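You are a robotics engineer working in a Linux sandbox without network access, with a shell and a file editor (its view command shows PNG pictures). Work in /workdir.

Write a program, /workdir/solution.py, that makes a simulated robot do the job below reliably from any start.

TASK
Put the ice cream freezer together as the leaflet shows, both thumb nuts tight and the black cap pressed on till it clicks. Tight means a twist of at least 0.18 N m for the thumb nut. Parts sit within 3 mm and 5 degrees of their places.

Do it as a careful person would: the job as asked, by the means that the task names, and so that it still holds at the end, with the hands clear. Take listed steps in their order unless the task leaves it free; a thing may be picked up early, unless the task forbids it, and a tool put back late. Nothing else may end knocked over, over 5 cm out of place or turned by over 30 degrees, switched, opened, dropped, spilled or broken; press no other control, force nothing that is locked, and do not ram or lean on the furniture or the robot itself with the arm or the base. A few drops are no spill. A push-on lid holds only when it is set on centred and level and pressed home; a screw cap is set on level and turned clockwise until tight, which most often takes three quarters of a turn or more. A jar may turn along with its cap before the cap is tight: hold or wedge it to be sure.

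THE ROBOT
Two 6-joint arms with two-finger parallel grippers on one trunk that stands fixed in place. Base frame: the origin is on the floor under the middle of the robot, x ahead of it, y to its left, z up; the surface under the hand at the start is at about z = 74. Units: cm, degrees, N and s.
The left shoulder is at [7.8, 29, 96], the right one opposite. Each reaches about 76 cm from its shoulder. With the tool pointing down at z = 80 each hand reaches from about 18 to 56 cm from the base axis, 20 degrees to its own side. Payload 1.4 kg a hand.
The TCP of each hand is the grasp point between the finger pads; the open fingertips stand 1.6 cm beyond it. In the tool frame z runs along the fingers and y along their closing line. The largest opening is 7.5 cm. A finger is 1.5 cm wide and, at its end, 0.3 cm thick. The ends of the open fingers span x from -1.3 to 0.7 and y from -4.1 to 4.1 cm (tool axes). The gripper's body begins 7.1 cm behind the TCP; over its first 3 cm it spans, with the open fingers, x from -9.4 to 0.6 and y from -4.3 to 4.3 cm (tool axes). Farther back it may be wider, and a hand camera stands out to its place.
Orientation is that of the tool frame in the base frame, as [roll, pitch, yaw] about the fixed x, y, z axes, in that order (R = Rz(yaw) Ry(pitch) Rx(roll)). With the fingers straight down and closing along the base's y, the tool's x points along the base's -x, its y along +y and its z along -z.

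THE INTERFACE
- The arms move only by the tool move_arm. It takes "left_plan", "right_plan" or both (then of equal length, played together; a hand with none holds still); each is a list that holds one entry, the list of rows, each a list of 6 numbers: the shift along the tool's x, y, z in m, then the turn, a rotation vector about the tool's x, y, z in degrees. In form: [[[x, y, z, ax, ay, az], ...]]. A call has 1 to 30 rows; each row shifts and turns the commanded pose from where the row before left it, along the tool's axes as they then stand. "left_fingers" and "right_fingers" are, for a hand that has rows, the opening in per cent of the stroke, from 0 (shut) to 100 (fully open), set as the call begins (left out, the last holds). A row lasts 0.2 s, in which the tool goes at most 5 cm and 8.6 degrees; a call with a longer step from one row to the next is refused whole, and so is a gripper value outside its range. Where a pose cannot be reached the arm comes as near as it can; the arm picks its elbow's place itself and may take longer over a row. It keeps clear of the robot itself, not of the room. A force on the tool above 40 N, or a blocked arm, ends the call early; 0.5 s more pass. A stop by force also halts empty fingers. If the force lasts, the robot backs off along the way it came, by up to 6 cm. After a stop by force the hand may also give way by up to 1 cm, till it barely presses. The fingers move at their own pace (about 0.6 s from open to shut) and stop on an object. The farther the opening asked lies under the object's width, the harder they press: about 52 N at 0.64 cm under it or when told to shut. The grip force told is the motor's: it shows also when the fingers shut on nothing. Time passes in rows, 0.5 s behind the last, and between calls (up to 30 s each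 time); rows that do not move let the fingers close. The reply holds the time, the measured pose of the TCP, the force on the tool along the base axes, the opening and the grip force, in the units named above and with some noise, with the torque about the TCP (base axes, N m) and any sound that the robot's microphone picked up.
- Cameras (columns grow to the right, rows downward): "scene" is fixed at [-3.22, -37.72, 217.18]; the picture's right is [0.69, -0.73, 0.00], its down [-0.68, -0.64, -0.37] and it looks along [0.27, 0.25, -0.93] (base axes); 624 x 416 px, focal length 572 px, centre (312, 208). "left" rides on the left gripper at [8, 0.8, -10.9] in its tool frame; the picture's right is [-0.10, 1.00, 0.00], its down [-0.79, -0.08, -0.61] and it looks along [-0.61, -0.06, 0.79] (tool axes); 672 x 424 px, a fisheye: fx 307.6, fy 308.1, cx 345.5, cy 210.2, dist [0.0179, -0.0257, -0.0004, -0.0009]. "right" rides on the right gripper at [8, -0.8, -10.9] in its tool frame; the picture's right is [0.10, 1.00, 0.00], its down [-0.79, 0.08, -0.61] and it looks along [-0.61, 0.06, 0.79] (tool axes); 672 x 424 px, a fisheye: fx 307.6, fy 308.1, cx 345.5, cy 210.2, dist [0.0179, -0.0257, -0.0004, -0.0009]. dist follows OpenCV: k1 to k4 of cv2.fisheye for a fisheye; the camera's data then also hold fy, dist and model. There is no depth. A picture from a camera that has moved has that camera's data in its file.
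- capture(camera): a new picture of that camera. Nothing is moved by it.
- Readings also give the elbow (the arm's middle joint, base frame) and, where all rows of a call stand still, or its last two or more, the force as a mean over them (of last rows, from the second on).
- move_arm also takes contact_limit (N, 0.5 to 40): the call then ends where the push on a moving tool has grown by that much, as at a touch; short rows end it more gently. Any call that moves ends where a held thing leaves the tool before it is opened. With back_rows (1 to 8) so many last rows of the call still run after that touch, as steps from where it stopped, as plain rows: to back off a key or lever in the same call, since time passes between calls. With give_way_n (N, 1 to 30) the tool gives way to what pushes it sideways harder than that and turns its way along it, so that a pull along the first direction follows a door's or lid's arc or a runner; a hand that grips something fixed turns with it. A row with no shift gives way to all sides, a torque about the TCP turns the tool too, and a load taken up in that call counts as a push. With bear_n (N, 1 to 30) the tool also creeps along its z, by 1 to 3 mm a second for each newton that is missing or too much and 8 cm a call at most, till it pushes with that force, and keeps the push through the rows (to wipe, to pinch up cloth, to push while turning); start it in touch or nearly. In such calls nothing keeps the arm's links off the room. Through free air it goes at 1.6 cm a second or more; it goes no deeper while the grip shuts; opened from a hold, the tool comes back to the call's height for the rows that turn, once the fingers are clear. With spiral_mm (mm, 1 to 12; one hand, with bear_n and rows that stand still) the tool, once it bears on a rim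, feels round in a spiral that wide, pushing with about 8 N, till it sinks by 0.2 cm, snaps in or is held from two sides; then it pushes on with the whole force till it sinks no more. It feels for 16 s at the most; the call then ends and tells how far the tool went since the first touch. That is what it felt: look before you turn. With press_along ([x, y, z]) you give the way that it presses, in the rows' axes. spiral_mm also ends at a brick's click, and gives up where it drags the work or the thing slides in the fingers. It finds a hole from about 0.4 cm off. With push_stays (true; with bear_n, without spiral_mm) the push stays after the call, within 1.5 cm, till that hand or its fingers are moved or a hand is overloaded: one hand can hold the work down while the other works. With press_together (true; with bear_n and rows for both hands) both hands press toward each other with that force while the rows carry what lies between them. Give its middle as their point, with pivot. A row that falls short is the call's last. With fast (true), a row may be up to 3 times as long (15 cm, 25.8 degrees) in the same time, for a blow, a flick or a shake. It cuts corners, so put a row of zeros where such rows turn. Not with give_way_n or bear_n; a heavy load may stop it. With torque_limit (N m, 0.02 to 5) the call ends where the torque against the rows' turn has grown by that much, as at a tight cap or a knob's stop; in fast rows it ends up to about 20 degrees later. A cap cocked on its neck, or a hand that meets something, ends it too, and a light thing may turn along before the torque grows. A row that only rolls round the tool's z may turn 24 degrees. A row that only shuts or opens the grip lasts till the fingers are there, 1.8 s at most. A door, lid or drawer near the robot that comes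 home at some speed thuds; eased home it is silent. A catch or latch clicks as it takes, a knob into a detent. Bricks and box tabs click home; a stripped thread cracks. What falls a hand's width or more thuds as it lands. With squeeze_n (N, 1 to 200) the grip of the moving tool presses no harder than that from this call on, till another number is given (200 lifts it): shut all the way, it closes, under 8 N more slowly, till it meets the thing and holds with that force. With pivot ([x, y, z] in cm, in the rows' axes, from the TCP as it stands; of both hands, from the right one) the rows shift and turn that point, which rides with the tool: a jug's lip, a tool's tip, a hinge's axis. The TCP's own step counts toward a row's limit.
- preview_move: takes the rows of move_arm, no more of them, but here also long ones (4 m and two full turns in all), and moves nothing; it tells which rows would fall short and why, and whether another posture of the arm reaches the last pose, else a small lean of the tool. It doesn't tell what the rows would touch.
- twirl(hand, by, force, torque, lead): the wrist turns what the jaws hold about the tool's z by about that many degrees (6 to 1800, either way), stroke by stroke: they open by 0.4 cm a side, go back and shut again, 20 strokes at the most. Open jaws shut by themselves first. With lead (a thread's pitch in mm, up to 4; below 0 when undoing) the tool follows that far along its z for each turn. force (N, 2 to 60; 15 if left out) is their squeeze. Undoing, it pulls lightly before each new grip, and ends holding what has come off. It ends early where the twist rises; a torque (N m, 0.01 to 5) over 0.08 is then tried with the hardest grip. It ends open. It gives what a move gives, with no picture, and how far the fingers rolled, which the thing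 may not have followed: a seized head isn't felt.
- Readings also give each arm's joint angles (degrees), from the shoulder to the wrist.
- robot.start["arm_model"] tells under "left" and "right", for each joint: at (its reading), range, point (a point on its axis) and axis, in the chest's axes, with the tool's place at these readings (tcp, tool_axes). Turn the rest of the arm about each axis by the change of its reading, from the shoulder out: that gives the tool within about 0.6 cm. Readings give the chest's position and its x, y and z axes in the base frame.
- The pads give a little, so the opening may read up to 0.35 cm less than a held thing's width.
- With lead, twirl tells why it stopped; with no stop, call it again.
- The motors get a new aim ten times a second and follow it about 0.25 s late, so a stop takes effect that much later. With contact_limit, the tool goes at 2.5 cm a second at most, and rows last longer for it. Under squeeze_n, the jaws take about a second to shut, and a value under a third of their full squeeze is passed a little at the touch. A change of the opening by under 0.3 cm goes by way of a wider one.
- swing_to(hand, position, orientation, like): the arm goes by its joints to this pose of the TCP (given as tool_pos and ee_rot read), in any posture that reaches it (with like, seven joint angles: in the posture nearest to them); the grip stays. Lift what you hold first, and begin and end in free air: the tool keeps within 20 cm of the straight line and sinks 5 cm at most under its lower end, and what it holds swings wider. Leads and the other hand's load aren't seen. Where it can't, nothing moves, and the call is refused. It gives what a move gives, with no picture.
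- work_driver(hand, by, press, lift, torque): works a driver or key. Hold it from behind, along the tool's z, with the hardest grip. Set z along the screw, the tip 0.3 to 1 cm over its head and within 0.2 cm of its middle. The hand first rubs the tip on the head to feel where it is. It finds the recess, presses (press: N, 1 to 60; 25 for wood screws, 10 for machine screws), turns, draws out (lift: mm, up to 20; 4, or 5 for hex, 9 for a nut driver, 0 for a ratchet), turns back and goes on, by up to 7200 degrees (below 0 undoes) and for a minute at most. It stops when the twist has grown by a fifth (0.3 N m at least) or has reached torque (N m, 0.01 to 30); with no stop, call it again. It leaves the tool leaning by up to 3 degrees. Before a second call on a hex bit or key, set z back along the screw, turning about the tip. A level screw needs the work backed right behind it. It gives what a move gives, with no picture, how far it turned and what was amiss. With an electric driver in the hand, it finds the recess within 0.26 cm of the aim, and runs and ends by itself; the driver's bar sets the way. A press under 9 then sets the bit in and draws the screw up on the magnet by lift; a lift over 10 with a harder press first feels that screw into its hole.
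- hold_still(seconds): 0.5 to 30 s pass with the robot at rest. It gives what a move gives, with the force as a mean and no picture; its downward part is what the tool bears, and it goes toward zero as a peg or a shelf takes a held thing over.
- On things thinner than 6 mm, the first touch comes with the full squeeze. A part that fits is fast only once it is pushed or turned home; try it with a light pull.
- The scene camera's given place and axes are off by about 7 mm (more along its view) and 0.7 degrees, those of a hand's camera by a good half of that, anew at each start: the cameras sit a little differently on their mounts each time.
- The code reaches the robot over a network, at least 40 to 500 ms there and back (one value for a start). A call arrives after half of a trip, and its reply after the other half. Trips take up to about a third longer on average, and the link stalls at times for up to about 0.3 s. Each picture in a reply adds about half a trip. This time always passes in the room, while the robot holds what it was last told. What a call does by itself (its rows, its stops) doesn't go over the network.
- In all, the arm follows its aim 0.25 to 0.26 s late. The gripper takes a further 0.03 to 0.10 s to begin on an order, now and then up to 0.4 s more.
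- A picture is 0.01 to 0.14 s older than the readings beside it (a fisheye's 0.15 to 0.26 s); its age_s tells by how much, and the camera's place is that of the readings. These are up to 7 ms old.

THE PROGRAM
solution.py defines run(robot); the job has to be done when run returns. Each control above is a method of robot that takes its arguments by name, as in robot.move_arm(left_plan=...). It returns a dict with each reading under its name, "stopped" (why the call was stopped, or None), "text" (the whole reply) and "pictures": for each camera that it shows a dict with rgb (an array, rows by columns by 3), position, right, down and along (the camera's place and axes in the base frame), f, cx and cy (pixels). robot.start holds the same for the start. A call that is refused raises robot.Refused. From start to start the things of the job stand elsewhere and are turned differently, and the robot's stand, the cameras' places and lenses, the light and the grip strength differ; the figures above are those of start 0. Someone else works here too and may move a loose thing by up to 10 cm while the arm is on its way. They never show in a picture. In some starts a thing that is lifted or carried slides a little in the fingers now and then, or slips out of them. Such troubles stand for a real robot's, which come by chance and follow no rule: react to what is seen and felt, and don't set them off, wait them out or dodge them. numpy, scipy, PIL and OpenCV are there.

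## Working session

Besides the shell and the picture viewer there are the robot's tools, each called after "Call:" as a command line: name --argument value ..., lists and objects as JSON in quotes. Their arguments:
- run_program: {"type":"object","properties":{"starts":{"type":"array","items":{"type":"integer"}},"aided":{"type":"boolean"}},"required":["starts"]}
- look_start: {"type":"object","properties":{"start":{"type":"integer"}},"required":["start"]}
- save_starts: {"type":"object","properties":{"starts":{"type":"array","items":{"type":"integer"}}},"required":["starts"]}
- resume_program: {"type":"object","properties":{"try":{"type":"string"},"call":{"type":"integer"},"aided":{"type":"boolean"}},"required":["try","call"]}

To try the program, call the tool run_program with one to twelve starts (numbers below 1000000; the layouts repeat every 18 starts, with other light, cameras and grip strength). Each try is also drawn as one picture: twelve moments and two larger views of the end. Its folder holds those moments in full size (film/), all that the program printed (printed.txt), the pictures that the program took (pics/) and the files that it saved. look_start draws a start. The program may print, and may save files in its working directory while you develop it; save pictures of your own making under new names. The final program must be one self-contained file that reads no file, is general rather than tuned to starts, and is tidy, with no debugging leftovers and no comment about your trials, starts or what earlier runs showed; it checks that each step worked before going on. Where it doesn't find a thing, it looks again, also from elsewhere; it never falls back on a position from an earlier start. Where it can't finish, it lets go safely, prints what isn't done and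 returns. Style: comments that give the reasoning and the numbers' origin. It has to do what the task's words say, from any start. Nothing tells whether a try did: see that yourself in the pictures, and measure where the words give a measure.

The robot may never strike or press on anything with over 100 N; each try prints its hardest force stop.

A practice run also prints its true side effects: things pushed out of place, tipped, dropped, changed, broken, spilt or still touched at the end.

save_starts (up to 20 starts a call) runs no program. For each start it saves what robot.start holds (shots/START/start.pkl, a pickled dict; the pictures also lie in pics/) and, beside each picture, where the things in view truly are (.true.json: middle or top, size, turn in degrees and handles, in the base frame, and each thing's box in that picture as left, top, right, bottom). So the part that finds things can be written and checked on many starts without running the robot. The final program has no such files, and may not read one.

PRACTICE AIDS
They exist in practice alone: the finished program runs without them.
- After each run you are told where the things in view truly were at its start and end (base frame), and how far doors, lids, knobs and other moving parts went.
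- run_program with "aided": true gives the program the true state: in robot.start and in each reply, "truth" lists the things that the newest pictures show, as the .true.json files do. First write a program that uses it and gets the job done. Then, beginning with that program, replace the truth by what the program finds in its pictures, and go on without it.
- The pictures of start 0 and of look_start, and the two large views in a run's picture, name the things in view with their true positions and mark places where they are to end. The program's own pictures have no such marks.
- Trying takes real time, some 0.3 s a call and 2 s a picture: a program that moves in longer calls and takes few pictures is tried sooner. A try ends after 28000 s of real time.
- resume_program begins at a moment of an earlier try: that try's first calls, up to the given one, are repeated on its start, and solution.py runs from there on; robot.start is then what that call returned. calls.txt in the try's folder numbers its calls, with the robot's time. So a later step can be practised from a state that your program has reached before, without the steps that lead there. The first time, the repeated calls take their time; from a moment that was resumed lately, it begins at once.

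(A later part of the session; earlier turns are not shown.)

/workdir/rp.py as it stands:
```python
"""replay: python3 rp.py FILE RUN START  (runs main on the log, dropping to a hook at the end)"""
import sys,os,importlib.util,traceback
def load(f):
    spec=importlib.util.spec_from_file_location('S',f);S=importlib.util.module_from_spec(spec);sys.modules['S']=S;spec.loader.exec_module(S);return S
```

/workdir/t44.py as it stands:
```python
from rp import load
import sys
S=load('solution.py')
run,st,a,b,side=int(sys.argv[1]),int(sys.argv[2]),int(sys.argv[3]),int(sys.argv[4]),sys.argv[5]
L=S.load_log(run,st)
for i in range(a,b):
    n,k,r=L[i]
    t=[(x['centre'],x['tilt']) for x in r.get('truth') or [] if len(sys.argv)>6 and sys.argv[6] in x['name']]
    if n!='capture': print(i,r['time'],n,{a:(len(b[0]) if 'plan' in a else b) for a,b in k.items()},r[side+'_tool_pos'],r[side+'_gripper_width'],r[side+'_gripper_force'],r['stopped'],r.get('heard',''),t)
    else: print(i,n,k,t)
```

View /workdir/runs/031_start3/film.png

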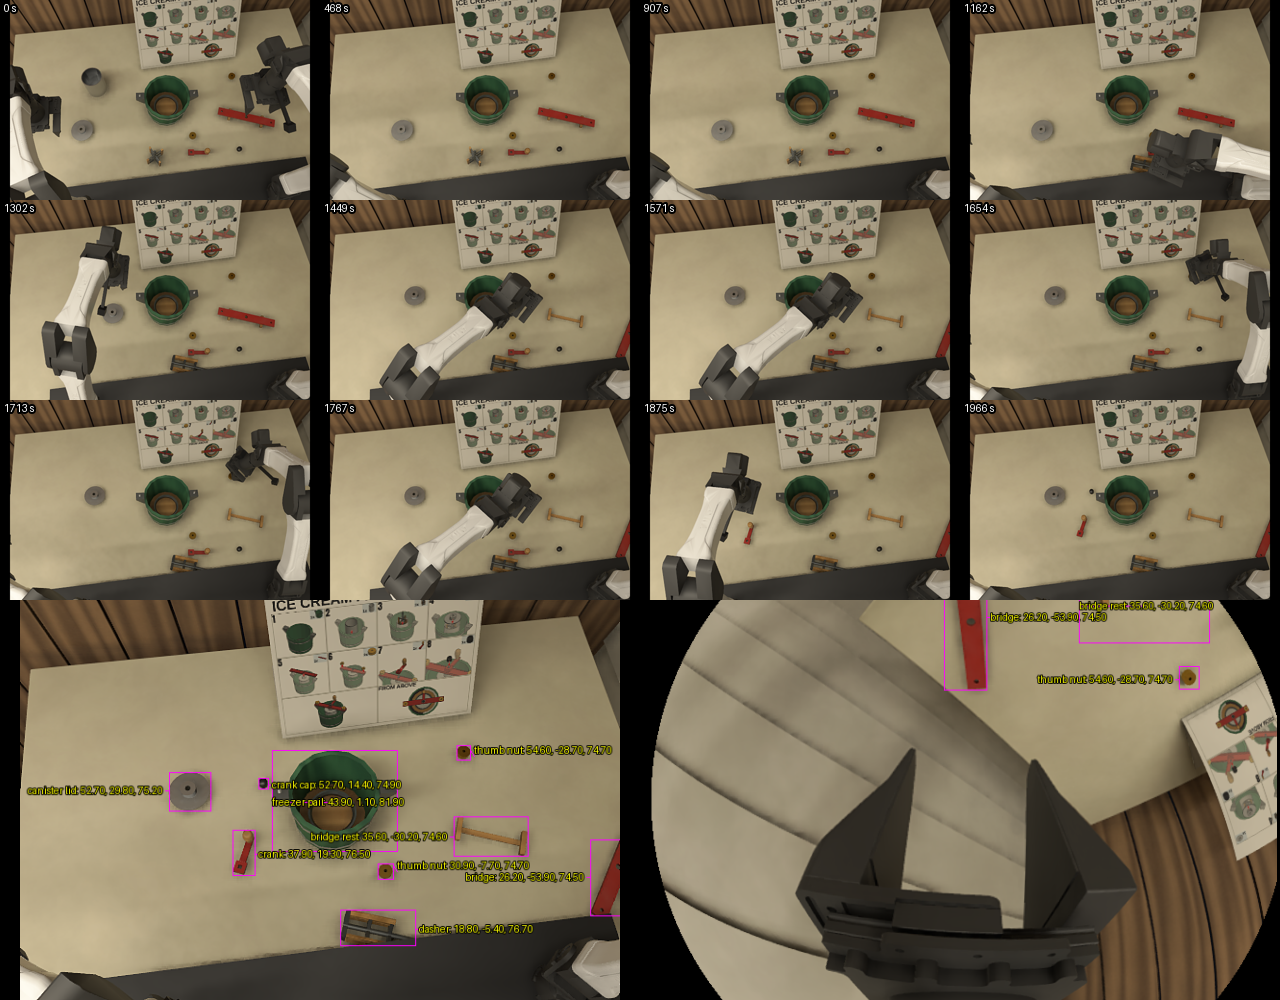

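```bash
cd /workdir && sed -n '/DROPPED canister/,$p' runs/031_start3/dbg.txt | head -n 60 | cut -c1-190; python3 t44.py 31 3 24 62 left canister | cut -c1-220
```

```text
DROPPED canister from 15 at [52.19 26.42 99.35] tilt 7
      truth cream canister [55.5, 45.5, 78.0] 171.0 90 [72.4, 83.7]
dropped
     try canister 0.35 0 [62.23  6.15 74.    0.    0.    0.  ] -> 0.00 [0.33]
     try canister 0.29 1 [  74.27    8.7    78.    125.24    4.37 -125.24] -> 0.00 [0.28]
     try canister 0.26 1 [ 57.87  54.42  78.    85.15  57.43 -85.15] -> 0.00 [0.79 0.   0.  ]
     try canister 0.25 1 [49.31 44.38 74.    0.    0.    0.  ] -> 0.00 [0.23]
     try canister 0.23 1 [ 59.78  -0.49  78.   -49.78  79.66  49.78] -> 0.00 [0.38]
  survey 0 missing ['canister']
     try canister 0.39 4 [ 60.5   -0.78  78.   -55.85  76.87  55.85] -> 0.00 [0.74 0.53 0.   0.37 0.46]
     try canister 0.35 0 [62.23  6.16 74.    0.01  0.    0.  ] -> 0.00 [0.35]
     try canister 0.35 3 [62.23  6.15 74.    0.    0.    0.  ] -> 0.00 [0.35]
     try canister 0.33 4 [  73.74    9.24   78.    125.24    4.37 -125.24] -> 0.00 [0.42]
     try canister 0.29 1 [  74.27    8.7    78.    125.24    4.37 -125.25] -> 0.00 [0.27]
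     try canister 0.26 4 [  64.58   49.62   78.    125.24    4.37 -125.24] -> 0.00 [0.21]
     try canister 0.26 1 [ 57.87  54.42  78.    85.15  57.44 -85.16] -> 0.81 [0.81 0.81 0.61 0.   0.  ]
  survey 1 missing []
PICK canister left cost 5.3 lean 49 [50.92 41.6  78.65]
  see 33 left canister 164:0.66/2.4, dasher 55:0.86/2.5, lid 153:0.85/2.0
  see 35 left canister 252:0.59/1.5
  see 37 left canister 314:0.64/3.3J
at grip left # 40 true [51.06 42.74 78.36] err [-0.17  0.12 -0.39] [0.01 0.52 0.06] F [ 3.9 -1.1 -2.7] [ 0.05 -0.03  0.02] w 2.46 0.0
the canister left the fingers
     try canister 0.28 0 [55.23 49.23 74.    0.    0.    0.  ] -> 0.00 [0.29]
     try canister 0.27 1 [ 59.28  57.89  78.    79.46  62.08 -79.46] -> 0.00 [0.29]
     try canister 0.21 1 [ 40.91  74.64  78.    96.18  46.91 -96.18] -> 0.00 [0.72 0.   0.  ]
  survey 0 missing ['canister']
     try canister 0.32 4 [ 59.11  55.15  78.    90.73  52.38 -90.73] -> 0.84 [0.85 0.85 0.   0.48 0.81]
  survey 1 missing []
PICK canister left cost 5.6 lean 51 [58.49 43.03 80.14]
  see 53 left canister 183:0.75/0.9, lid 160:0.84/1.6
  see 55 left canister 269:0.62/1.6
  see 57 left canister 313:0.63/3.8J
at grip left # 58 true [59.07 44.09 80.22] err [ 0.02 -0.05 -0.06] [-0.43  0.13 -0.6 ] F [-5.7 -0.4  1.6] [-0.02 -0.05 -0.02] w 2.5 0.0
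the canister left the fingers
     try canister 0.23 1 [ 59.48  58.73  78.    85.15  57.43 -85.15] -> 0.00 [0.63 0.   0.  ]
     try canister 0.23 0 [  68.78   57.93   78.    120.95   12.71 -120.95] -> 0.00 [0.44]
     try canister 0.22 0 [ 58.51  62.33  78.    73.68  66.34 -73.68] -> 0.00 [0.48]
  survey 0 missing ['canister']
     try canister 0.46 4 [  63.94   67.6    78.   -111.63   27.83  111.63] -> 0.00 [0.57 0.   0.   0.   0.  ]
     try canister 0.35 4 [  66.09   56.86   78.    120.95   12.71 -120.95] -> 0.00 [0.31]
     try canister 0.28 4 [  70.4    57.93   78.    120.95   12.71 -120.95] -> 0.00 [0.34]
     try canister 0.23 1 [ 59.48  58.73  78.    85.15  57.44 -85.15] -> 0.00 [0.63 0.85 0.   0.   0.  ]
     try canister 0.23 4 [ 55.28  59.1   78.    73.68  66.34 -73.68] -> 0.00 [0.84 0.   0.   0.64 0.  ]
     try canister 0.23 0 [  68.77   57.94   78.    120.95   12.72 -120.95] -> 0.00 [0.46]
     try canister 0.22 0 [ 58.5   62.34  78.    73.68  66.35 -73.67] -> 0.00 [0.48]
  survey 1 missing ['canister']
     try canister 0.46 4 [  63.88   67.6    77.99 -111.67   27.8   111.7 ] -> 0.00 [0.57 0.27 0.   0.   0.   0.   0.  ]
     try canister 0.35 4 [  66.04   56.86   77.99  120.87   12.76 -120.93] -> 0.00 [0.31]
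     try canister 0.28 5 [ 59.28  60.04  78.    79.46  62.08 -79.46] -> 0.00 [0.76 0.77 0.58 0.   0.   0.37 0.  ]
     try canister 0.28 4 [  70.35   57.94   77.99  120.87   12.76 -120.93] -> 0.00 [0.35]
     try canister 0.25 5 [  68.24   54.16   78.    120.95   12.71 -120.95] -> 0.00 [0.48]
     try canister 0.23 1 [ 59.47  58.74  78.    85.14  57.41 -85.13] -> 0.82 [0.63 0.82 0.77 0.85 0.   0.   0.  ]
  survey 2 missing []
PICK canister left cost 5.8 lean 49 [53.03 47.03 78.51]
  see 72 left canister 178:0.66/1.2, lid 107:0.78/2.4
  see 74 left canister!! 252:0.55/0.6
the canister is not where it was
     try canister 0.36 1 [ 58.51  61.26  78.    73.68  66.34 -73.68] -> 0.00 [0.61 0.   0.79]
     try canister 0.29 1 [  68.89   51.53   78.   -125.24    4.37  125.24] -> 0.00 [0.45]
24 67.8 move_arm {'left_plan': 7, 'left_fingers': 22.666666666666668} [51.18, 29.62, 104.08] 1.76 0.1 None thud [([55.5, 45.5, 78.0], 90), ([38.4, 35.2, 75.2], 0)]
25 capture {'camera': 'scene'} [([55.5, 45.5, 78.0], 90), ([38.4, 35.2, 75.2], 0)]
26 capture {'camera': 'scene'} [([55.5, 45.5, 78.0], 90), ([38.4, 35.2, 75.2], 0)]
27 capture {'camera': 'left'} [([55.5, 45.5, 78.0], 90), ([38.4, 35.2, 75.2], 0)]
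28 capture {'camera': 'right'} [([55.5, 45.5, 78.0], 90), ([38.4, 35.2, 75.2], 0)]
29 75.5 move_arm {'left_plan': 16, 'left_fingers': 100.0} [45.83, 40.82, 94.67] 7.46 0.1 None  [([55.5, 45.5, 78.0], 90), ([38.4, 35.2, 75.2], 0)]
30 capture {'camera': 'scene'} [([55.5, 45.5, 78.0], 90), ([38.4, 35.2, 75.2], 0)]
31 capture {'camera': 'left'} [([55.5, 45.5, 78.0], 90), ([38.4, 35.2, 75.2], 0)]
32 86.8 move_arm {'left_plan': 27, 'left_fingers': 46.666666666666664} [45.06, 24.83, 96.79] 3.46 0.0 None  [([55.5, 45.5, 78.0], 90), ([38.4, 35.2, 75.2], 0)]
33 capture {'camera': 'left'} [([55.5, 45.5, 78.0], 90), ([38.4, 35.2, 75.2], 0)]
34 89.4 move_arm {'left_plan': 9} [50.43, 34.77, 84.63] 3.46 0.2 None  [([55.5, 45.5, 78.0], 90), ([38.4, 35.2, 75.2], 0)]
35 capture {'camera': 'left'} [([55.5, 45.5, 78.0], 90), ([38.4, 35.2, 75.2], 0)]
36 92.0 move_arm {'left_plan': 9, 'left_fingers': 33.333333333333336} [51.23, 40.79, 79.55] 2.46 0.2 None  [([55.9, 46.4, 78.0], 90), ([38.4, 35.2, 75.2], 0)]
37 capture {'camera': 'left'} [([55.9, 46.4, 78.0], 90), ([38.4, 35.2, 75.2], 0)]
38 93.6 move_arm {'left_plan': 4} [51.5, 42.87, 78.25] 2.46 0.2 None  [([56.7, 48.1, 78.0], 90), ([38.4, 35.2, 75.2], 0)]
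39 94.7 move_arm {'left_plan': 3} [51.4, 42.74, 77.83] 2.46 0.1 None  [([56.8, 48.1, 78.0], 90), ([38.4, 35.2, 75.2], 0)]
40 95.9 move_arm {'left_plan': 3} [51.35, 42.74, 77.78] 2.46 0.0 None  [([56.8, 48.1, 78.0], 90), ([38.4, 35.2, 75.2], 0)]
41 97.0 move_arm {'left_plan': 2, 'squeeze_n': 200, 'left_fingers': 0.0} [51.36, 42.7, 77.77] 0.0 40.3 None  [([56.8, 48.1, 78.0], 90), ([38.4, 35.2, 75.2], 0)]
42 98.2 move_arm {'left_plan': 3} [51.33, 42.75, 77.77] 0.0 40.7 None  [([56.8, 48.1, 78.0], 90), ([38.4, 35.2, 75.2], 0)]
43 99.3 move_arm {'left_plan': 2, 'squeeze_n': 200, 'left_fingers': 16.0} [51.34, 42.77, 77.77] 1.22 0.1 None  [([56.8, 48.1, 78.0], 90), ([38.4, 35.2, 75.2], 0)]
44 capture {'camera': 'scene'} [([56.8, 48.1, 78.0], 90), ([38.4, 35.2, 75.2], 0)]
45 capture {'camera': 'left'} [([56.8, 48.1, 78.0], 90), ([38.4, 35.2, 75.2], 0)]
46 capture {'camera': 'right'} [([56.8, 48.1, 78.0], 90), ([38.4, 35.2, 75.2], 0)]
47 112.7 move_arm {'left_plan': 30, 'left_fingers': 100.0} [36.85, 55.18, 93.53] 7.49 0.1 None  [([56.9, 48.1, 78.0], 90), ([38.4, 35.2, 75.2], 0)]
48 115.1 move_arm {'left_plan': 9, 'left_fingers': 100.0} [34.47, 57.81, 94.82] 7.49 0.0 None  [([56.9, 48.1, 78.0], 90), ([38.4, 35.2, 75.2], 0)]
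49 capture {'camera': 'scene'} [([56.9, 48.1, 78.0], 90), ([38.4, 35.2, 75.2], 0)]
50 capture {'camera': 'left'} [([56.9, 48.1, 78.0], 90), ([38.4, 35.2, 75.2], 0)]
51 127.2 move_arm {'left_plan': 30, 'left_fingers': 46.666666666666664} [48.1, 35.13, 94.5] 3.49 0.1 None  [([56.9, 48.1, 78.0], 90), ([38.4, 35.2, 75.2], 0)]
52 128.8 move_arm {'left_plan': 5, 'left_fingers': 46.666666666666664} [48.77, 31.35, 94.82] 3.49 0.0 None  [([56.9, 48.1, 78.0], 90), ([38.4, 35.2, 75.2], 0)]
53 capture {'camera': 'left'} [([56.9, 48.1, 78.0], 90), ([38.4, 35.2, 75.2], 0)]
54 131.8 move_arm {'left_plan': 11} [55.36, 38.68, 83.43] 3.49 0.0 None  [([56.9, 48.1, 78.0], 90), ([38.4, 35.2, 75.2], 0)]
55 capture {'camera': 'left'} [([56.9, 48.1, 78.0], 90), ([38.4, 35.2, 75.2], 0)]
56 134.1 move_arm {'left_plan': 8, 'left_fingers': 33.333333333333336} [58.88, 42.3, 79.72] 2.5 0.1 None  [([57.2, 49.2, 78.0], 90), ([38.4, 35.2, 75.2], 0)]
57 capture {'camera': 'left'} [([57.2, 49.2, 78.0], 90), ([38.4, 35.2, 75.2], 0)]
58 135.7 move_arm {'left_plan': 4} [59.78, 44.09, 79.09] 2.5 0.0 None  [([57.4, 50.8, 78.0], 90), ([38.4, 35.2, 75.2], 0)]
59 137.1 move_arm {'left_plan': 2, 'squeeze_n': 200, 'left_fingers': 0.0} [59.71, 44.11, 78.95] 0.0 40.6 None  [([57.4, 50.9, 78.0], 90), ([38.4, 35.2, 75.2], 0)]
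60 138.2 move_arm {'left_plan': 3} [59.78, 44.13, 79.08] 0.0 41.0 None  [([57.4, 50.9, 78.0], 90), ([38.4, 35.2, 75.2], 0)]
61 139.4 move_arm {'left_plan': 2, 'squeeze_n': 200, 'left_fingers': 16.0} [59.79, 44.13, 79.08] 1.22 0.1 None  [([57.4, 50.9, 78.0], 90), ([38.4, 35.2, 75.2], 0)]
```

```bash
cd /workdir && cat src/vis.py
```

```text
def lathe(profile, sides=24, phase=0.0, at=(0, 0, 0)):
    """A turned piece. profile: (radius, height, material of the band that starts here), going
    out along the bottom, up the outside and in along the top."""
    ring = np.array([heading(phase + 360 * i / sides) for i in range(sides)])
    points = np.vstack([r * ring + h * Z for r, h, _ in profile]) + at
    faces, paints = [], []
    for j, (r, _, paint) in enumerate(profile[:-1]):
        for i in range(sides):
            a, b = j * sides + i, j * sides + (i + 1) % sides
            for face, wide in (((a, b, b + sides), r), ((a, b + sides, a + sides), profile[j + 1][0])):
                if wide > 0:
                    faces.append(face)
                    paints.append(paint)
    return points, np.array(faces), paints


def solid(points, paint):
    """The convex piece round these points."""
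    points = np.asarray(points, float)
    hull = ConvexHull(points)
    faces = hull.simplices
    a, b, c = points[faces].transpose(1, 0, 2)
    inward = np.sum(np.cross(b - a, c - a) * hull.equations[:, :3], axis=1) < 0
    faces[inward] = faces[inward, ::-1]
    return points, faces, [paint] * len(faces)


def loft(sections, paint):
    """The piece that runs through these cross-sections of four corners each."""
    points, faces = np.vstack(sections), []
    quads = [(3, 2, 1, 0), tuple(range(len(points) - 4, len(points)))]
    quads += [(j + i, j + (i + 1) % 4, j + 4 + (i + 1) % 4, j + 4 + i) for j in range(0, len(points) - 4, 4) for i in range(4)]
    for a, b, c, d in quads:
        hollow = np.cross(points[b] - points[a], points[c] - points[a]) @ (points[d] - points[a]) > 0
        faces += [(a, b, d), (b, c, d)] if hollow else [(a, b, c), (a, c, d)]
    return points, np.array(faces), [paint] * len(faces)


def block(xs, ys, zs, paint):
    return solid([(x, y, z) for x in xs for y in ys for z in zs], paint)


def placed(piece, T):
    return apply(T, piece[0]), piece[1], piece[2]


class Mesh:
    """A thing's surface as triangles, with the edges that a picture can show."""

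    def __init__(self, *pieces):
        starts = np.cumsum([0] + [len(p[0]) for p in pieces])
        self.points = np.vstack([p[0] for p in pieces])
        self.faces = np.vstack([p[1] + s for p, s in zip(pieces, starts)])
        self.paints = np.array([paint for p in pieces for paint in p[2]])
        self.middle = (self.points.min(axis=0) + self.points.max(axis=0)) / 2
        self.half = self.points.max(axis=0) - self.middle
        self.radius = np.linalg.norm(self.points - self.middle, axis=1).max()
        a, b, c = self.points[self.faces].transpose(1, 0, 2)
        self.normals = unit(np.cross(b - a, c - a))
        owner = {(f[i], f[(i + 1) % 3]): n for n, f in enumerate(self.faces.tolist()) for i in range(3)}
        edges = np.array([(u, v, n, owner.get((v, u), n)) for (u, v), n in owner.items() if u < v or (v, u) not in owner])
        bend = np.sum(self.normals[edges[:, 2]] * self.normals[edges[:, 3]], axis=1)
        border = self.paints[edges[:, 2]] != self.paints[edges[:, 3]]
        keep = (bend < 0.9995) | border
        self.ends, self.sides = edges[keep, :2], edges[keep, 2:]
        # Bends under 35 degrees are shaded smoothly and show only as outlines.
        self.border, self.crease = border[keep], bend[keep] < 0.82

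    def dots(self, spacing):
        """Points all over the surface, about spacing apart."""
        found = []
        for corners in self.points[self.faces]:
            n = int(np.linalg.norm(corners - np.roll(corners, 1, axis=0), axis=1).max() / spacing * 1.3) + 1
            i, j = np.triu_indices(n + 1)
            found.append(np.c_[i, j - i, n - j] / n @ corners)
        found = np.vstack([self.points, *found])
        return found[np.unique(np.round(found / spacing), axis=0, return_index=True)[1]]

    @cached_property
    def tree(self):
        return cKDTree(self.dots(0.3))

    @cached_property
    def spots(self):
        """Some points spread evenly over the surface, and the material at each."""
        a, b, c = self.points[self.faces].transpose(1, 0, 2)
        areas = np.cumsum(np.linalg.norm(np.cross(b - a, c - a), axis=1))
        faces = np.searchsorted(areas, np.linspace(0, areas[-1], 162)[1:-1])
        shares = np.random.default_rng(0).dirichlet([1, 1, 1], len(faces))
        return np.einsum('ni,nij->nj', shares, self.points[self.faces[faces]]), self.paints[faces]

    @cached_property
    def cloud(self):
        return self.dots(0.9)


class View:
    """A picture with its lens. Points are given in the camera's axes (right, down, along)."""

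    def __init__(self, picture):
        self.rgb = picture['rgb']
        self.size = np.array(self.rgb.shape[1::-1])
        axes = np.array([picture['right'], picture['down'], picture['along']]).T
        self.pose = pose(picture['position'], Rotation.from_matrix(axes).as_matrix())
        self.focal = np.array([picture['f'], picture.get('fy', picture['f'])])
        self.centre = np.array([picture['cx'], picture['cy']])
        self.bend = picture.get('dist')
        self.maps = {}
        self.tone = cv2.GaussianBlur(self.rgb.astype(np.float32), (0, 0), 0.7)
        self.free = np.ones(self.rgb.shape[:2], np.uint8)
        if self.bend is not None:
            v, u = np.indices(self.free.shape)
            self.free[np.hypot(u - self.centre[0], v - self.centre[1]) > 328] = 0  # the fisheye's black corners

    def spread(self, angle):
        return angle * (1 + sum(k * angle ** (2 * i + 2) for i, k in enumerate(self.bend)))

    def project(self, P):
        if self.bend is None:
            return P[..., :2] / np.maximum(P[..., 2:], 1e-3) * self.focal + self.centre
        r = np.maximum(np.linalg.norm(P[..., :2], axis=-1, keepdims=True), 1e-9)
        return P[..., :2] / r * self.spread(np.minimum(np.arctan2(r, P[..., 2:]), 1.45)) * self.focal + self.centre

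    def rays(self, pixels):
        u = (np.asarray(pixels, float) - self.centre) / self.focal
        if self.bend is None:
            return unit(np.concatenate([u, np.ones_like(u[..., :1])], axis=-1))
        r = np.maximum(np.linalg.norm(u, axis=-1, keepdims=True), 1e-9)
        angles = np.linspace(0, 1.45, 300)
        angle = np.interp(r, self.spread(angles), angles)
        return np.concatenate([u / r * np.sin(angle), np.cos(angle)], axis=-1)

    def usable(self, pixels):
        u = np.round(pixels).astype(int)
        inside = np.all((u >= 2) & (u < self.size - 2), axis=-1)
        u = np.clip(u, 0, self.size - 1)
        return inside & (self.free[u[..., 1], u[..., 0]] > 0)


def sample(image, pixels):
    flat = pixels.reshape(len(pixels), -1, 2).astype(np.float32)
    values = cv2.remap(image, flat[..., 0], flat[..., 1], cv2.INTER_LINEAR, borderMode=cv2.BORDER_REPLICATE)
    return values.reshape(pixels.shape[:-1] + image.shape[2:])


def first_hit(rays, bodies):
    """Distance along each ray from the camera to the nearest of the bodies (mesh, pose in the camera)."""
    depth = np.full(len(rays), np.inf)
    rays = rays.astype(np.float32)
    for mesh, T in bodies:
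        a, b, c = apply(T, mesh.points)[mesh.faces].astype(np.float32).transpose(1, 0, 2)
        n = np.cross(b - a, c - a)
        height = np.sum(n * a, axis=1)
        a, b, c, n, height = (v[height < 0] for v in (a, b, c, n, height))
        inside = (rays @ np.cross(a, b).T <= 0) & (rays @ np.cross(b, c).T <= 0) & (rays @ np.cross(c, a).T <= 0)
        i, j = np.nonzero(inside)
        np.minimum.at(depth, i, height[j] / np.minimum(np.sum(rays[i] * n[j], axis=1), -1e-12))
    return depth


def shadow(view, mesh, T):
    """The pixels that a mesh at T (in the camera) covers."""
    corners = apply(T, mesh.points)[mesh.faces]
    corners = corners[(np.sum((mesh.normals @ T[:3, :3].T) * corners[:, 0], axis=1) < 0) & (corners[..., 2].max(axis=1) > 0)]
    shares = np.linspace(0, 0.8, 5)[:, None]  # a fisheye bends straight edges
    rims = corners[:, :, None] * (1 - shares) + np.roll(corners, -1, axis=1)[:, :, None] * shares
    mask = np.zeros(view.rgb.shape[:2], np.uint8)
    for rim in np.round(view.project(rims.reshape(-1, 15, 3)) * 4).astype(np.int32):
        cv2.fillPoly(mask, [rim], 1, shift=2)
    return mask


class Outline:
    """Points along those edges of a mesh that a view shows, with the mesh at T in the camera."""

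    def __init__(self, view, mesh, T, others=(), spacing=3.0):
        P = apply(T, mesh.points)
        facing = np.sum((mesh.normals @ T[:3, :3].T) * P[mesh.faces[:, 0]], axis=1) < 0
        one, two = facing[mesh.sides].T
        shown = np.nonzero((one != two) | ((one | two) & (mesh.border | mesh.crease)))[0]
        a, b = view.project(P[mesh.ends[shown].T])
        length = np.minimum(np.linalg.norm(b - a, axis=1), 400) + 1e-6
        run = np.cumsum(length)
        marks = np.arange(spacing / 2, run[-1], spacing)
        k = np.searchsorted(run, marks)
        share, edge = ((run[k] - marks) / length[k])[:, None], shown[k]
        u, v = mesh.ends[edge].T
        Q = P[u] * share + P[v] * (1 - share)
        pixels = view.project(Q)
        along = unit(view.project(Q + 0.01 * unit(P[v] - P[u])) - pixels)
        distance = np.linalg.norm(Q, axis=1) - 0.12
        whole = np.nonzero(first_hit(unit(Q), [(mesh, T)]) > distance)[0]
        keep = whole[view.usable(pixels[whole]) & (first_hit(unit(Q[whole]), others) > distance[whole])]
        self.share = len(keep) / max(1, len(whole))  # of the outline, neither hidden nor out of the picture
        self.points = (mesh.points[u] * share + mesh.points[v] * (1 - share))[keep]
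        self.pixels, self.normals = pixels[keep], along[keep] @ [[0, 1], [-1, 0]]
        self.strong = ((one != two) | mesh.border)[edge[keep]]

    def match(self, view, reach):
        """For each point the offset (px, along its normal) of the edge that the picture shows
        within reach, and a weight that is 0 where it shows none."""
        if not len(self.pixels):
            return np.zeros(0), np.zeros(0)
        steps = np.arange(-reach - 1.5, reach + 1.51, 0.5)
        across = self.pixels[:, None] + steps[None, :, None] * self.normals[:, None]
        along = self.normals[:, None] @ [[0, 1], [-1, 0]]
        tone = sum(sample(view.tone, across + s * along) for s in (-1.2, 0, 1.2)) / 3
        slope = np.linalg.norm(tone[:, 2:] - tone[:, :-2], axis=2) * view.usable(across[:, 1:-1])
        left, mid, right, steps = slope[:, :-2], slope[:, 1:-1], slope[:, 2:], steps[2:-2]
        contrast = mid / (tone[:, 2:-2].mean(axis=2) + 25)
        merit = (mid >= left) * (mid > right) * (left > 0) * (right > 0) * np.sqrt(np.minimum(contrast, 0.25)) * np.exp(-(steps / reach) ** 2)
        i, j = np.arange(len(merit)), merit.argmax(axis=1)
        left, mid, right = left[i, j], mid[i, j], right[i, j]
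        offset = steps[j] + 0.25 * np.clip((left - right) / np.minimum(left + right - 2 * mid, -1e-6), -1, 1)
        # The picture's gamma shifts an edge toward its darker side: by 0.3 px at full contrast.
        before, at, after = (sample(view.tone, self.pixels + self.normals * (offset[:, None] + s)).mean(axis=1) for s in (-1.5, 0, 1.5))
        offset += 0.3 * np.clip((after - before) / (at + 25), -1, 1)
        return offset, (merit[i, j] > 0) * np.clip((contrast[i, j] - 0.02) / 0.08, 0, 1)


def edge_maps(view, spread):
    """For eight directions, how clearly an edge across that direction lies within spread px."""
    if spread not in view.maps:
        gx, gy = (cv2.Sobel(view.tone, cv2.CV_32F, a, 1 - a, scale=0.125) for a in (1, 0))
        xx, xy, yy = ((a * b).sum(axis=2) for a, b in ((gx, gx), (gx, gy), (gy, gy)))
        contrast = np.sqrt(xx + yy) / (view.tone.mean(axis=2) + 25)
        ridge = contrast > 0.9 * cv2.blur(contrast, (5, 5)) + 0.008  # soft shadows have no ridge
        strength = np.clip((contrast - 0.02) / 0.08, 0, 1) * ridge * view.free
        angle = np.arctan2(2 * xy, xx - yy)
        disc = cv2.getStructuringElement(cv2.MORPH_ELLIPSE, (2 * spread + 1,) * 2)
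        maps = [strength * np.clip(3.5 * np.cos(angle - k * np.pi / 4) - 2.4, 0, 1) for k in range(8)]
        view.maps[spread] = np.array([cv2.GaussianBlur(cv2.dilate(m.astype(np.float32), disc), (0, 0), 0.4 + 0.6 * spread) for m in maps])
    return view.maps[spread]


def edge_scores(view, pixels, normals, spread):
    """How well each set of outline points (last axes: point, xy) lies on the picture's edges."""
    kind = np.round(np.arctan2(normals[..., 1], normals[..., 0]) * 8 / np.pi).astype(int) % 8
    at = np.clip(np.round(pixels).astype(int), 0, view.size - 1)
    return edge_maps(view, spread)[kind, at[..., 1], at[..., 0]].mean(axis=-1)


def best_start(view, T, outline, S):
    """Tries the outline at every shift in the picture that the covariance S allows, and with each of
    the two likeliest changes of its shape. Gives the best as a motion, and the px still in doubt."""
    some = slice(None, None, 1 + len(outline.pixels) // 150)
    root = np.linalg.cholesky(S)
    rates = pixel_rates(view, T, outline)[some] @ root
    mean = rates.mean(axis=0)
    sway = mean @ mean.T + 0.3 * np.eye(2)
    to_shift = mean.T @ np.linalg.inv(sway)
    still = np.eye(6) - to_shift @ mean
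    sizes, ways = np.linalg.svd((rates @ still).reshape(-1, 6) / np.sqrt(len(rates)), full_matrices=False)[1:]
    blur = np.sqrt(np.trace(sway))
    if blur < 1.6 and sizes[0] < 1:
        return np.zeros(6), 0
    spread = 1 if blur < 5 else 2
    reach = np.minimum(3 * np.sqrt(np.diag(sway)) + 1, 80) // spread
    shifts = spread * np.stack(np.meshgrid(*(np.arange(-r, r + 1) for r in reach)), axis=-1).reshape(-1, 2)
    steps = [np.linspace(-2.4, 2.4, 2 * min(n, 4) + 1) if n else [0] for n in (0.8 * sizes[:2]).astype(int)]
    best = (-np.inf, None)
    for a in steps[0]:
        for b in steps[1]:
            change = still @ (a * ways[0] + b * ways[1])
            pixels = view.project(apply(T @ nudge(root @ change), outline.points[some]))
            motions = change + shifts @ to_shift.T
            scores = edge_scores(view, pixels + shifts[:, None], outline.normals[some], spread) - 0.008 * np.sum(motions**2, axis=1)
            if scores.max() > best[0]:
                best = scores.max(), motions[scores.argmax()]
    return root @ best[1], np.linalg.norm(np.r_[np.minimum(sizes[:2], 1.5), sizes[2:]]) + spread / 2


def pixel_rates(view, T, outline):
    """How far each point of the outline moves in the picture per unit of a small motion of its mesh."""
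    moved = [view.project(apply(T @ nudge(1e-4 * m), outline.points)) for m in np.eye(6)]
    return np.stack([(m - outline.pixels) / 1e-4 for m in moved], axis=-1)


class Fit:
    """Lays a mesh on a picture's edges, starting from the pose T (in the camera) whose error has
    the covariance S. Gives the motion from T, its information, and how well the picture agrees."""

    def __init__(self, view, mesh, T, S, others=(), rims_only=False):
        self.motion, self.information, self.support, self.surprise, self.count = np.zeros(6), np.zeros((6, 6)), 0.0, 0.0, 0
        self.outline = outline = Outline(view, mesh, T, others)
        self.share = outline.share
        if len(outline.pixels) < 10:
            return
        self.count = len(outline.pixels)
        self.motion, rest = best_start(view, T, outline, S)
        reaches = [r for r in (9, 7, 5, 4) if r < 2.5 * rest + 1] + [3, 2, 2]
        prior = np.linalg.inv(S)
        for reach in reaches:
            now = T @ nudge(self.motion)
            self.outline = outline = Outline(view, mesh, now, others)
            self.count, self.share = len(outline.pixels), outline.share
            if self.count < 10:
                return
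            offset, clear = outline.match(view, reach)
            A = np.einsum('ni,nij->nj', outline.normals, pixel_rates(view, now, outline))
            # An edge is found to about 0.3 px, but neighbours share their errors (shading, bevels,
            # the model's own), so that a long outline is worth no more than some 25 points.
            scale = max(0.6, reach / 3.5)
            worth = clear * np.where(outline.strong, 1, 0.5 * (not rims_only)) / (1 + self.count / 25) / (0.5 * scale) ** 2
            step = np.zeros(6)
            for _ in range(5):
                weight = worth / (1 + ((offset - A @ step) / scale) ** 2)
                self.information = A.T @ (A * weight[:, None])
                step = np.linalg.solve(self.information + prior, A.T @ (weight * offset) - prior @ self.motion)
            self.motion = motion_of(nudge(self.motion) @ nudge(step))
        self.agrees = np.minimum(2 * clear, 1) * (np.abs(offset - A @ step) < 1.1)
        self.support = np.average(self.agrees, weights=np.where(outline.strong, 1, 1e-3 if rims_only else 0.3))
        self.surprise = np.sqrt(self.motion @ prior @ self.motion)
```

```bash
cd /workdir && cat src/search.py src/belief.py
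```

```text
# Colours against the table's, as bounds on log(red / green), log(blue / green) and log(brightness).
PAINTS = {
    'red': ((0.38, 3), (-0.45, 0.5), (-2.4, 0)), 'green': ((-2, -0.17), (-0.6, 0.05), (-2.6, 0)),
    'brass': ((0.05, 0.42), (-1.6, -0.4), (-1.8, 0.2)), 'wood': ((0.08, 0.45), (-0.6, -0.1), (-1.7, 0.1)),
    'black': ((-0.14, 0.14), (-0.12, 0.22), (-3, -0.8)), 'iron': ((-0.1, 0.1), (-0.08, 0.2), (-1.7, -0.4)),
    'tin': ((-0.12, 0.08), (0.035, 0.35), (-1.8, 0.6)), 'table': ((-0.07, 0.06), (-0.07, 0.16), (-0.8, 0.8))}
REACH = np.stack(np.meshgrid(np.arange(17, 80), np.arange(-52, 72), TABLE), axis=-1)[:, :, 0]  # the table within the arms' reach, by cm


def colour_features(view):
    L = np.log(view.tone + 6)
    return np.dstack([L[..., 0] - L[..., 1], L[..., 2] - L[..., 1], L.mean(axis=2)])


def table_colour(view):
    """The median over the table's middle, which is mostly bare."""
    pixels = view.project(apply(inv(view.camera.pose()), REACH[17:-17, 6:-20].reshape(-1, 3)))
    return np.median(sample(colour_features(view), pixels[view.usable(pixels)]), axis=0)


def paint_map(view, paint):
    """How well each pixel has that colour, from 0 to 1."""
    if paint not in view.maps:
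        low, high = np.array(PAINTS[paint], np.float32).T
        f = colour_features(view) - view.table
        inside = np.minimum(f - low, high - f) / np.float32([0.05, 0.05, 0.2])
        view.maps[paint] = np.clip(0.5 + inside.min(axis=2), 0, 1).astype(np.float32) * view.free
    return view.maps[paint]


def sightings(view, kind, rests, known, near, radius):
    """Where the picture may show a part of this kind lying in one of the rests, as (score, pose). Wherever
    its colour shows, the part is tried at every shift and yaw, and scored by how well its outline lies on
    edges and its faces have their colours. known: bodies in the camera that are accounted for."""
    mesh, C, found = kind.mesh, inv(view.camera.pose()), []
    key = paint_map(view, kind.paint).copy()
    for body in known:
        key[cv2.dilate(shadow(view, *body), np.ones((3, 3), np.uint8)) > 0] = 0
    tile = int(1.5 + 0.8 * mesh.radius)
    count = int(np.ceil(tile / np.clip(mesh.radius / 12, 0.25, 0.8)))
    step = tile / count
    shifts = np.stack(np.meshgrid(*[(np.arange(count) - (count - 1) / 2) * step] * 2, 0), axis=-1).reshape(-1, 3)
    spots, paints = mesh.spots
    fine, places = cv2.resize(REACH, None, fx=3, fy=3), REACH[::tile, ::tile]
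    pixels = view.project(apply(C, fine))
    bare, shown = (cv2.GaussianBlur(np.float32(m * view.usable(pixels)), (0, 0), 9 + 2 * mesh.radius)[1::3 * tile, 1::3 * tile]
                   for m in (sample(paint_map(view, 'table'), pixels), 1))
    likely_places = (bare > 0.25 * shown) & (np.linalg.norm((places - near)[..., :2], axis=-1) < radius)
    for rest in rests:
        # The colour's share round each place, seen at the height where the part has it.
        height = apply(rest, spots[paints == kind.paint])[:, 2].mean() - TABLE
        pixels = view.project(apply(C, fine + Z * height))
        share = cv2.GaussianBlur(sample(key, pixels) * view.usable(pixels), (0, 0), 1.4 * mesh.radius)
        share = cv2.dilate(share, np.ones((3 * tile, 3 * tile)))[1::3 * tile, 1::3 * tile]
        for place in places[likely_places & (share > 0.05)]:
            spread = int(np.clip(round(0.55 * step * view.focal[0] / np.linalg.norm(apply(C, place))), 1, 4))
            moves, best = (shifts @ C[:3, :3].T)[:, None], (0.2, None)
            for yaw in kind.yaws(rest, 1.8 * step):
                T = upright([*place[:2], 0], yaw) @ rest
                skin = apply(C @ T, spots)
                shown = first_hit(unit(skin), [(mesh, C @ T), *known]) > np.linalg.norm(skin, axis=1) - 0.05
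                shown &= view.usable(view.project(skin)) & np.isin(paints, list(PAINTS))
                if np.sum(shown & (paints == kind.paint)) < 4:
                    continue
                colours = np.hstack([sample(key if paint == kind.paint else paint_map(view, paint), view.project(skin[shown & (paints == paint)] + moves))
                                     for paint in set(paints[shown])]).mean(axis=1)
                likely = np.nonzero(colours > 0.35)[0]
                outline = len(likely) and Outline(view, mesh, C @ T, known, spacing=max(2.5, 1.8 * spread))
                if outline and outline.strong.sum() >= 8:
                    pixels = view.project(apply(C @ T, outline.points[outline.strong]) + moves[likely])
                    scores = edge_scores(view, pixels, outline.normals[outline.strong], spread) * np.sqrt(colours[likely])
                    if scores.max() > best[0]:
                        best = scores.max(), shifted(T, shifts[likely[scores.argmax()]])
            if best[1] is not None:
                found.append(best)
    apart = []
    for score, T in sorted(found, key=lambda f: -f[0]):
        if all(gap(T, U)[0] > 0.6 * mesh.radius or abs(T[2, 2] - U[2, 2]) > 0.5 for _, U in apart):
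            apart.append((score, T))
    return apart[:4]
class Belief:
    """One Kalman filter over the arms' errors, the cameras' mounts and the parts' poses. It keeps
    what they have in common, so that a part seen beside the pail is known well against the pail
    even while both are known poorly in the room."""

    def __init__(self):
        self.P, self.members = np.zeros((0, 0)), []

    def claim(self, member, spread):
        n = len(self.P)
        self.P = np.pad(self.P, (0, len(spread)))
        self.P[n:, n:] = np.diag(np.square(spread))
        self.members.append(member)
        return slice(n, len(self.P))

    def loosen(self, slot, spread, axes=None):
        root = np.diag(spread) if axes is None else adjoint(axes) * spread
        self.P[slot, slot] += root @ root.T

    def forget(self, slot, spread):
        self.P[slot], self.P[:, slot] = 0, 0
        self.loosen(slot, spread)

    def saved(self):
        return self.P.copy(), [dict(vars(member)) for member in self.members]

    def restore(self, saved):
        self.P = saved[0].copy()
        for member, state in zip(self.members, saved[1]):
            vars(member).update(state)

    def against(self, thing, other):
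        """Rates of the thing's motion (in its own axes) as seen from the other, or from the room."""
        return adjoint(inv(thing.pose())) @ (thing.rates() - (other.rates() if other else 0))

    def covariance(self, H):
        return H @ self.P @ H.T + 1e-9 * np.eye(len(H))

    def settle(self, H, motion, information):
        """Takes in a finding that moved the best guess of H x by motion, with that information."""
        S, PH = self.covariance(H), self.P @ H.T
        change = PH @ np.linalg.solve(S, motion)
        self.P -= PH @ np.linalg.solve(np.eye(len(H)) + information @ S, information) @ PH.T
        self.P = (self.P + self.P.T) / 2
        for member in self.members:
            member.absorb(change[member.slot])

    def measure(self, H, value, spread):
        S, noise = self.covariance(H), np.diag(np.square(spread))
        self.settle(H, S @ np.linalg.solve(S + noise, value), np.linalg.inv(noise))


class Thing:
    """Something with an estimated pose on its holder: an arm, another thing, or (None) the room."""

    def __init__(self, belief, name, mesh, holder=None, local=np.eye(4), spread=np.zeros(6)):
        self.belief, self.name, self.mesh, self.holder, self.local = belief, name, mesh, holder, local
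        self.slot = belief.claim(self, spread)

    def pose(self):
        return self.holder.pose() @ self.local if self.holder else self.local

    def rates(self):
        """Its motion in the room's axes per unit of each of the filter's unknowns."""
        J = self.holder.rates() if self.holder else np.zeros((6, len(self.belief.P)))
        J[:, self.slot] += adjoint(self.pose())
        return J

    def absorb(self, change):
        self.local = self.local @ nudge(change)

    def put(self, holder, local, spread):
        """Starts afresh from this pose."""
        self.holder, self.local = holder, local
        self.belief.forget(self.slot, spread)

    def pass_to(self, holder):
        """From now on it moves with this holder."""
        A = np.eye(len(self.belief.P))
        A[self.slot] = self.belief.against(self, holder)
        self.belief.P = A @ self.belief.P @ A.T
        self.holder, self.local = holder, inv(holder.pose()) @ self.pose() if holder else self.pose()

    def loosen(self, spread, axes=None):
        """It may have moved by spread, in its own axes or in these (given in the room's)."""
        self.belief.loosen(self.slot, spread, None if axes is None else inv(self.pose()) @ axes)

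    def expect(self, other, T, spread):
        """Takes in that it lies at the pose T (room axes) against the other, within spread."""
        self.belief.measure(self.belief.against(self, other), motion_of(inv(self.pose()) @ T), spread)
```

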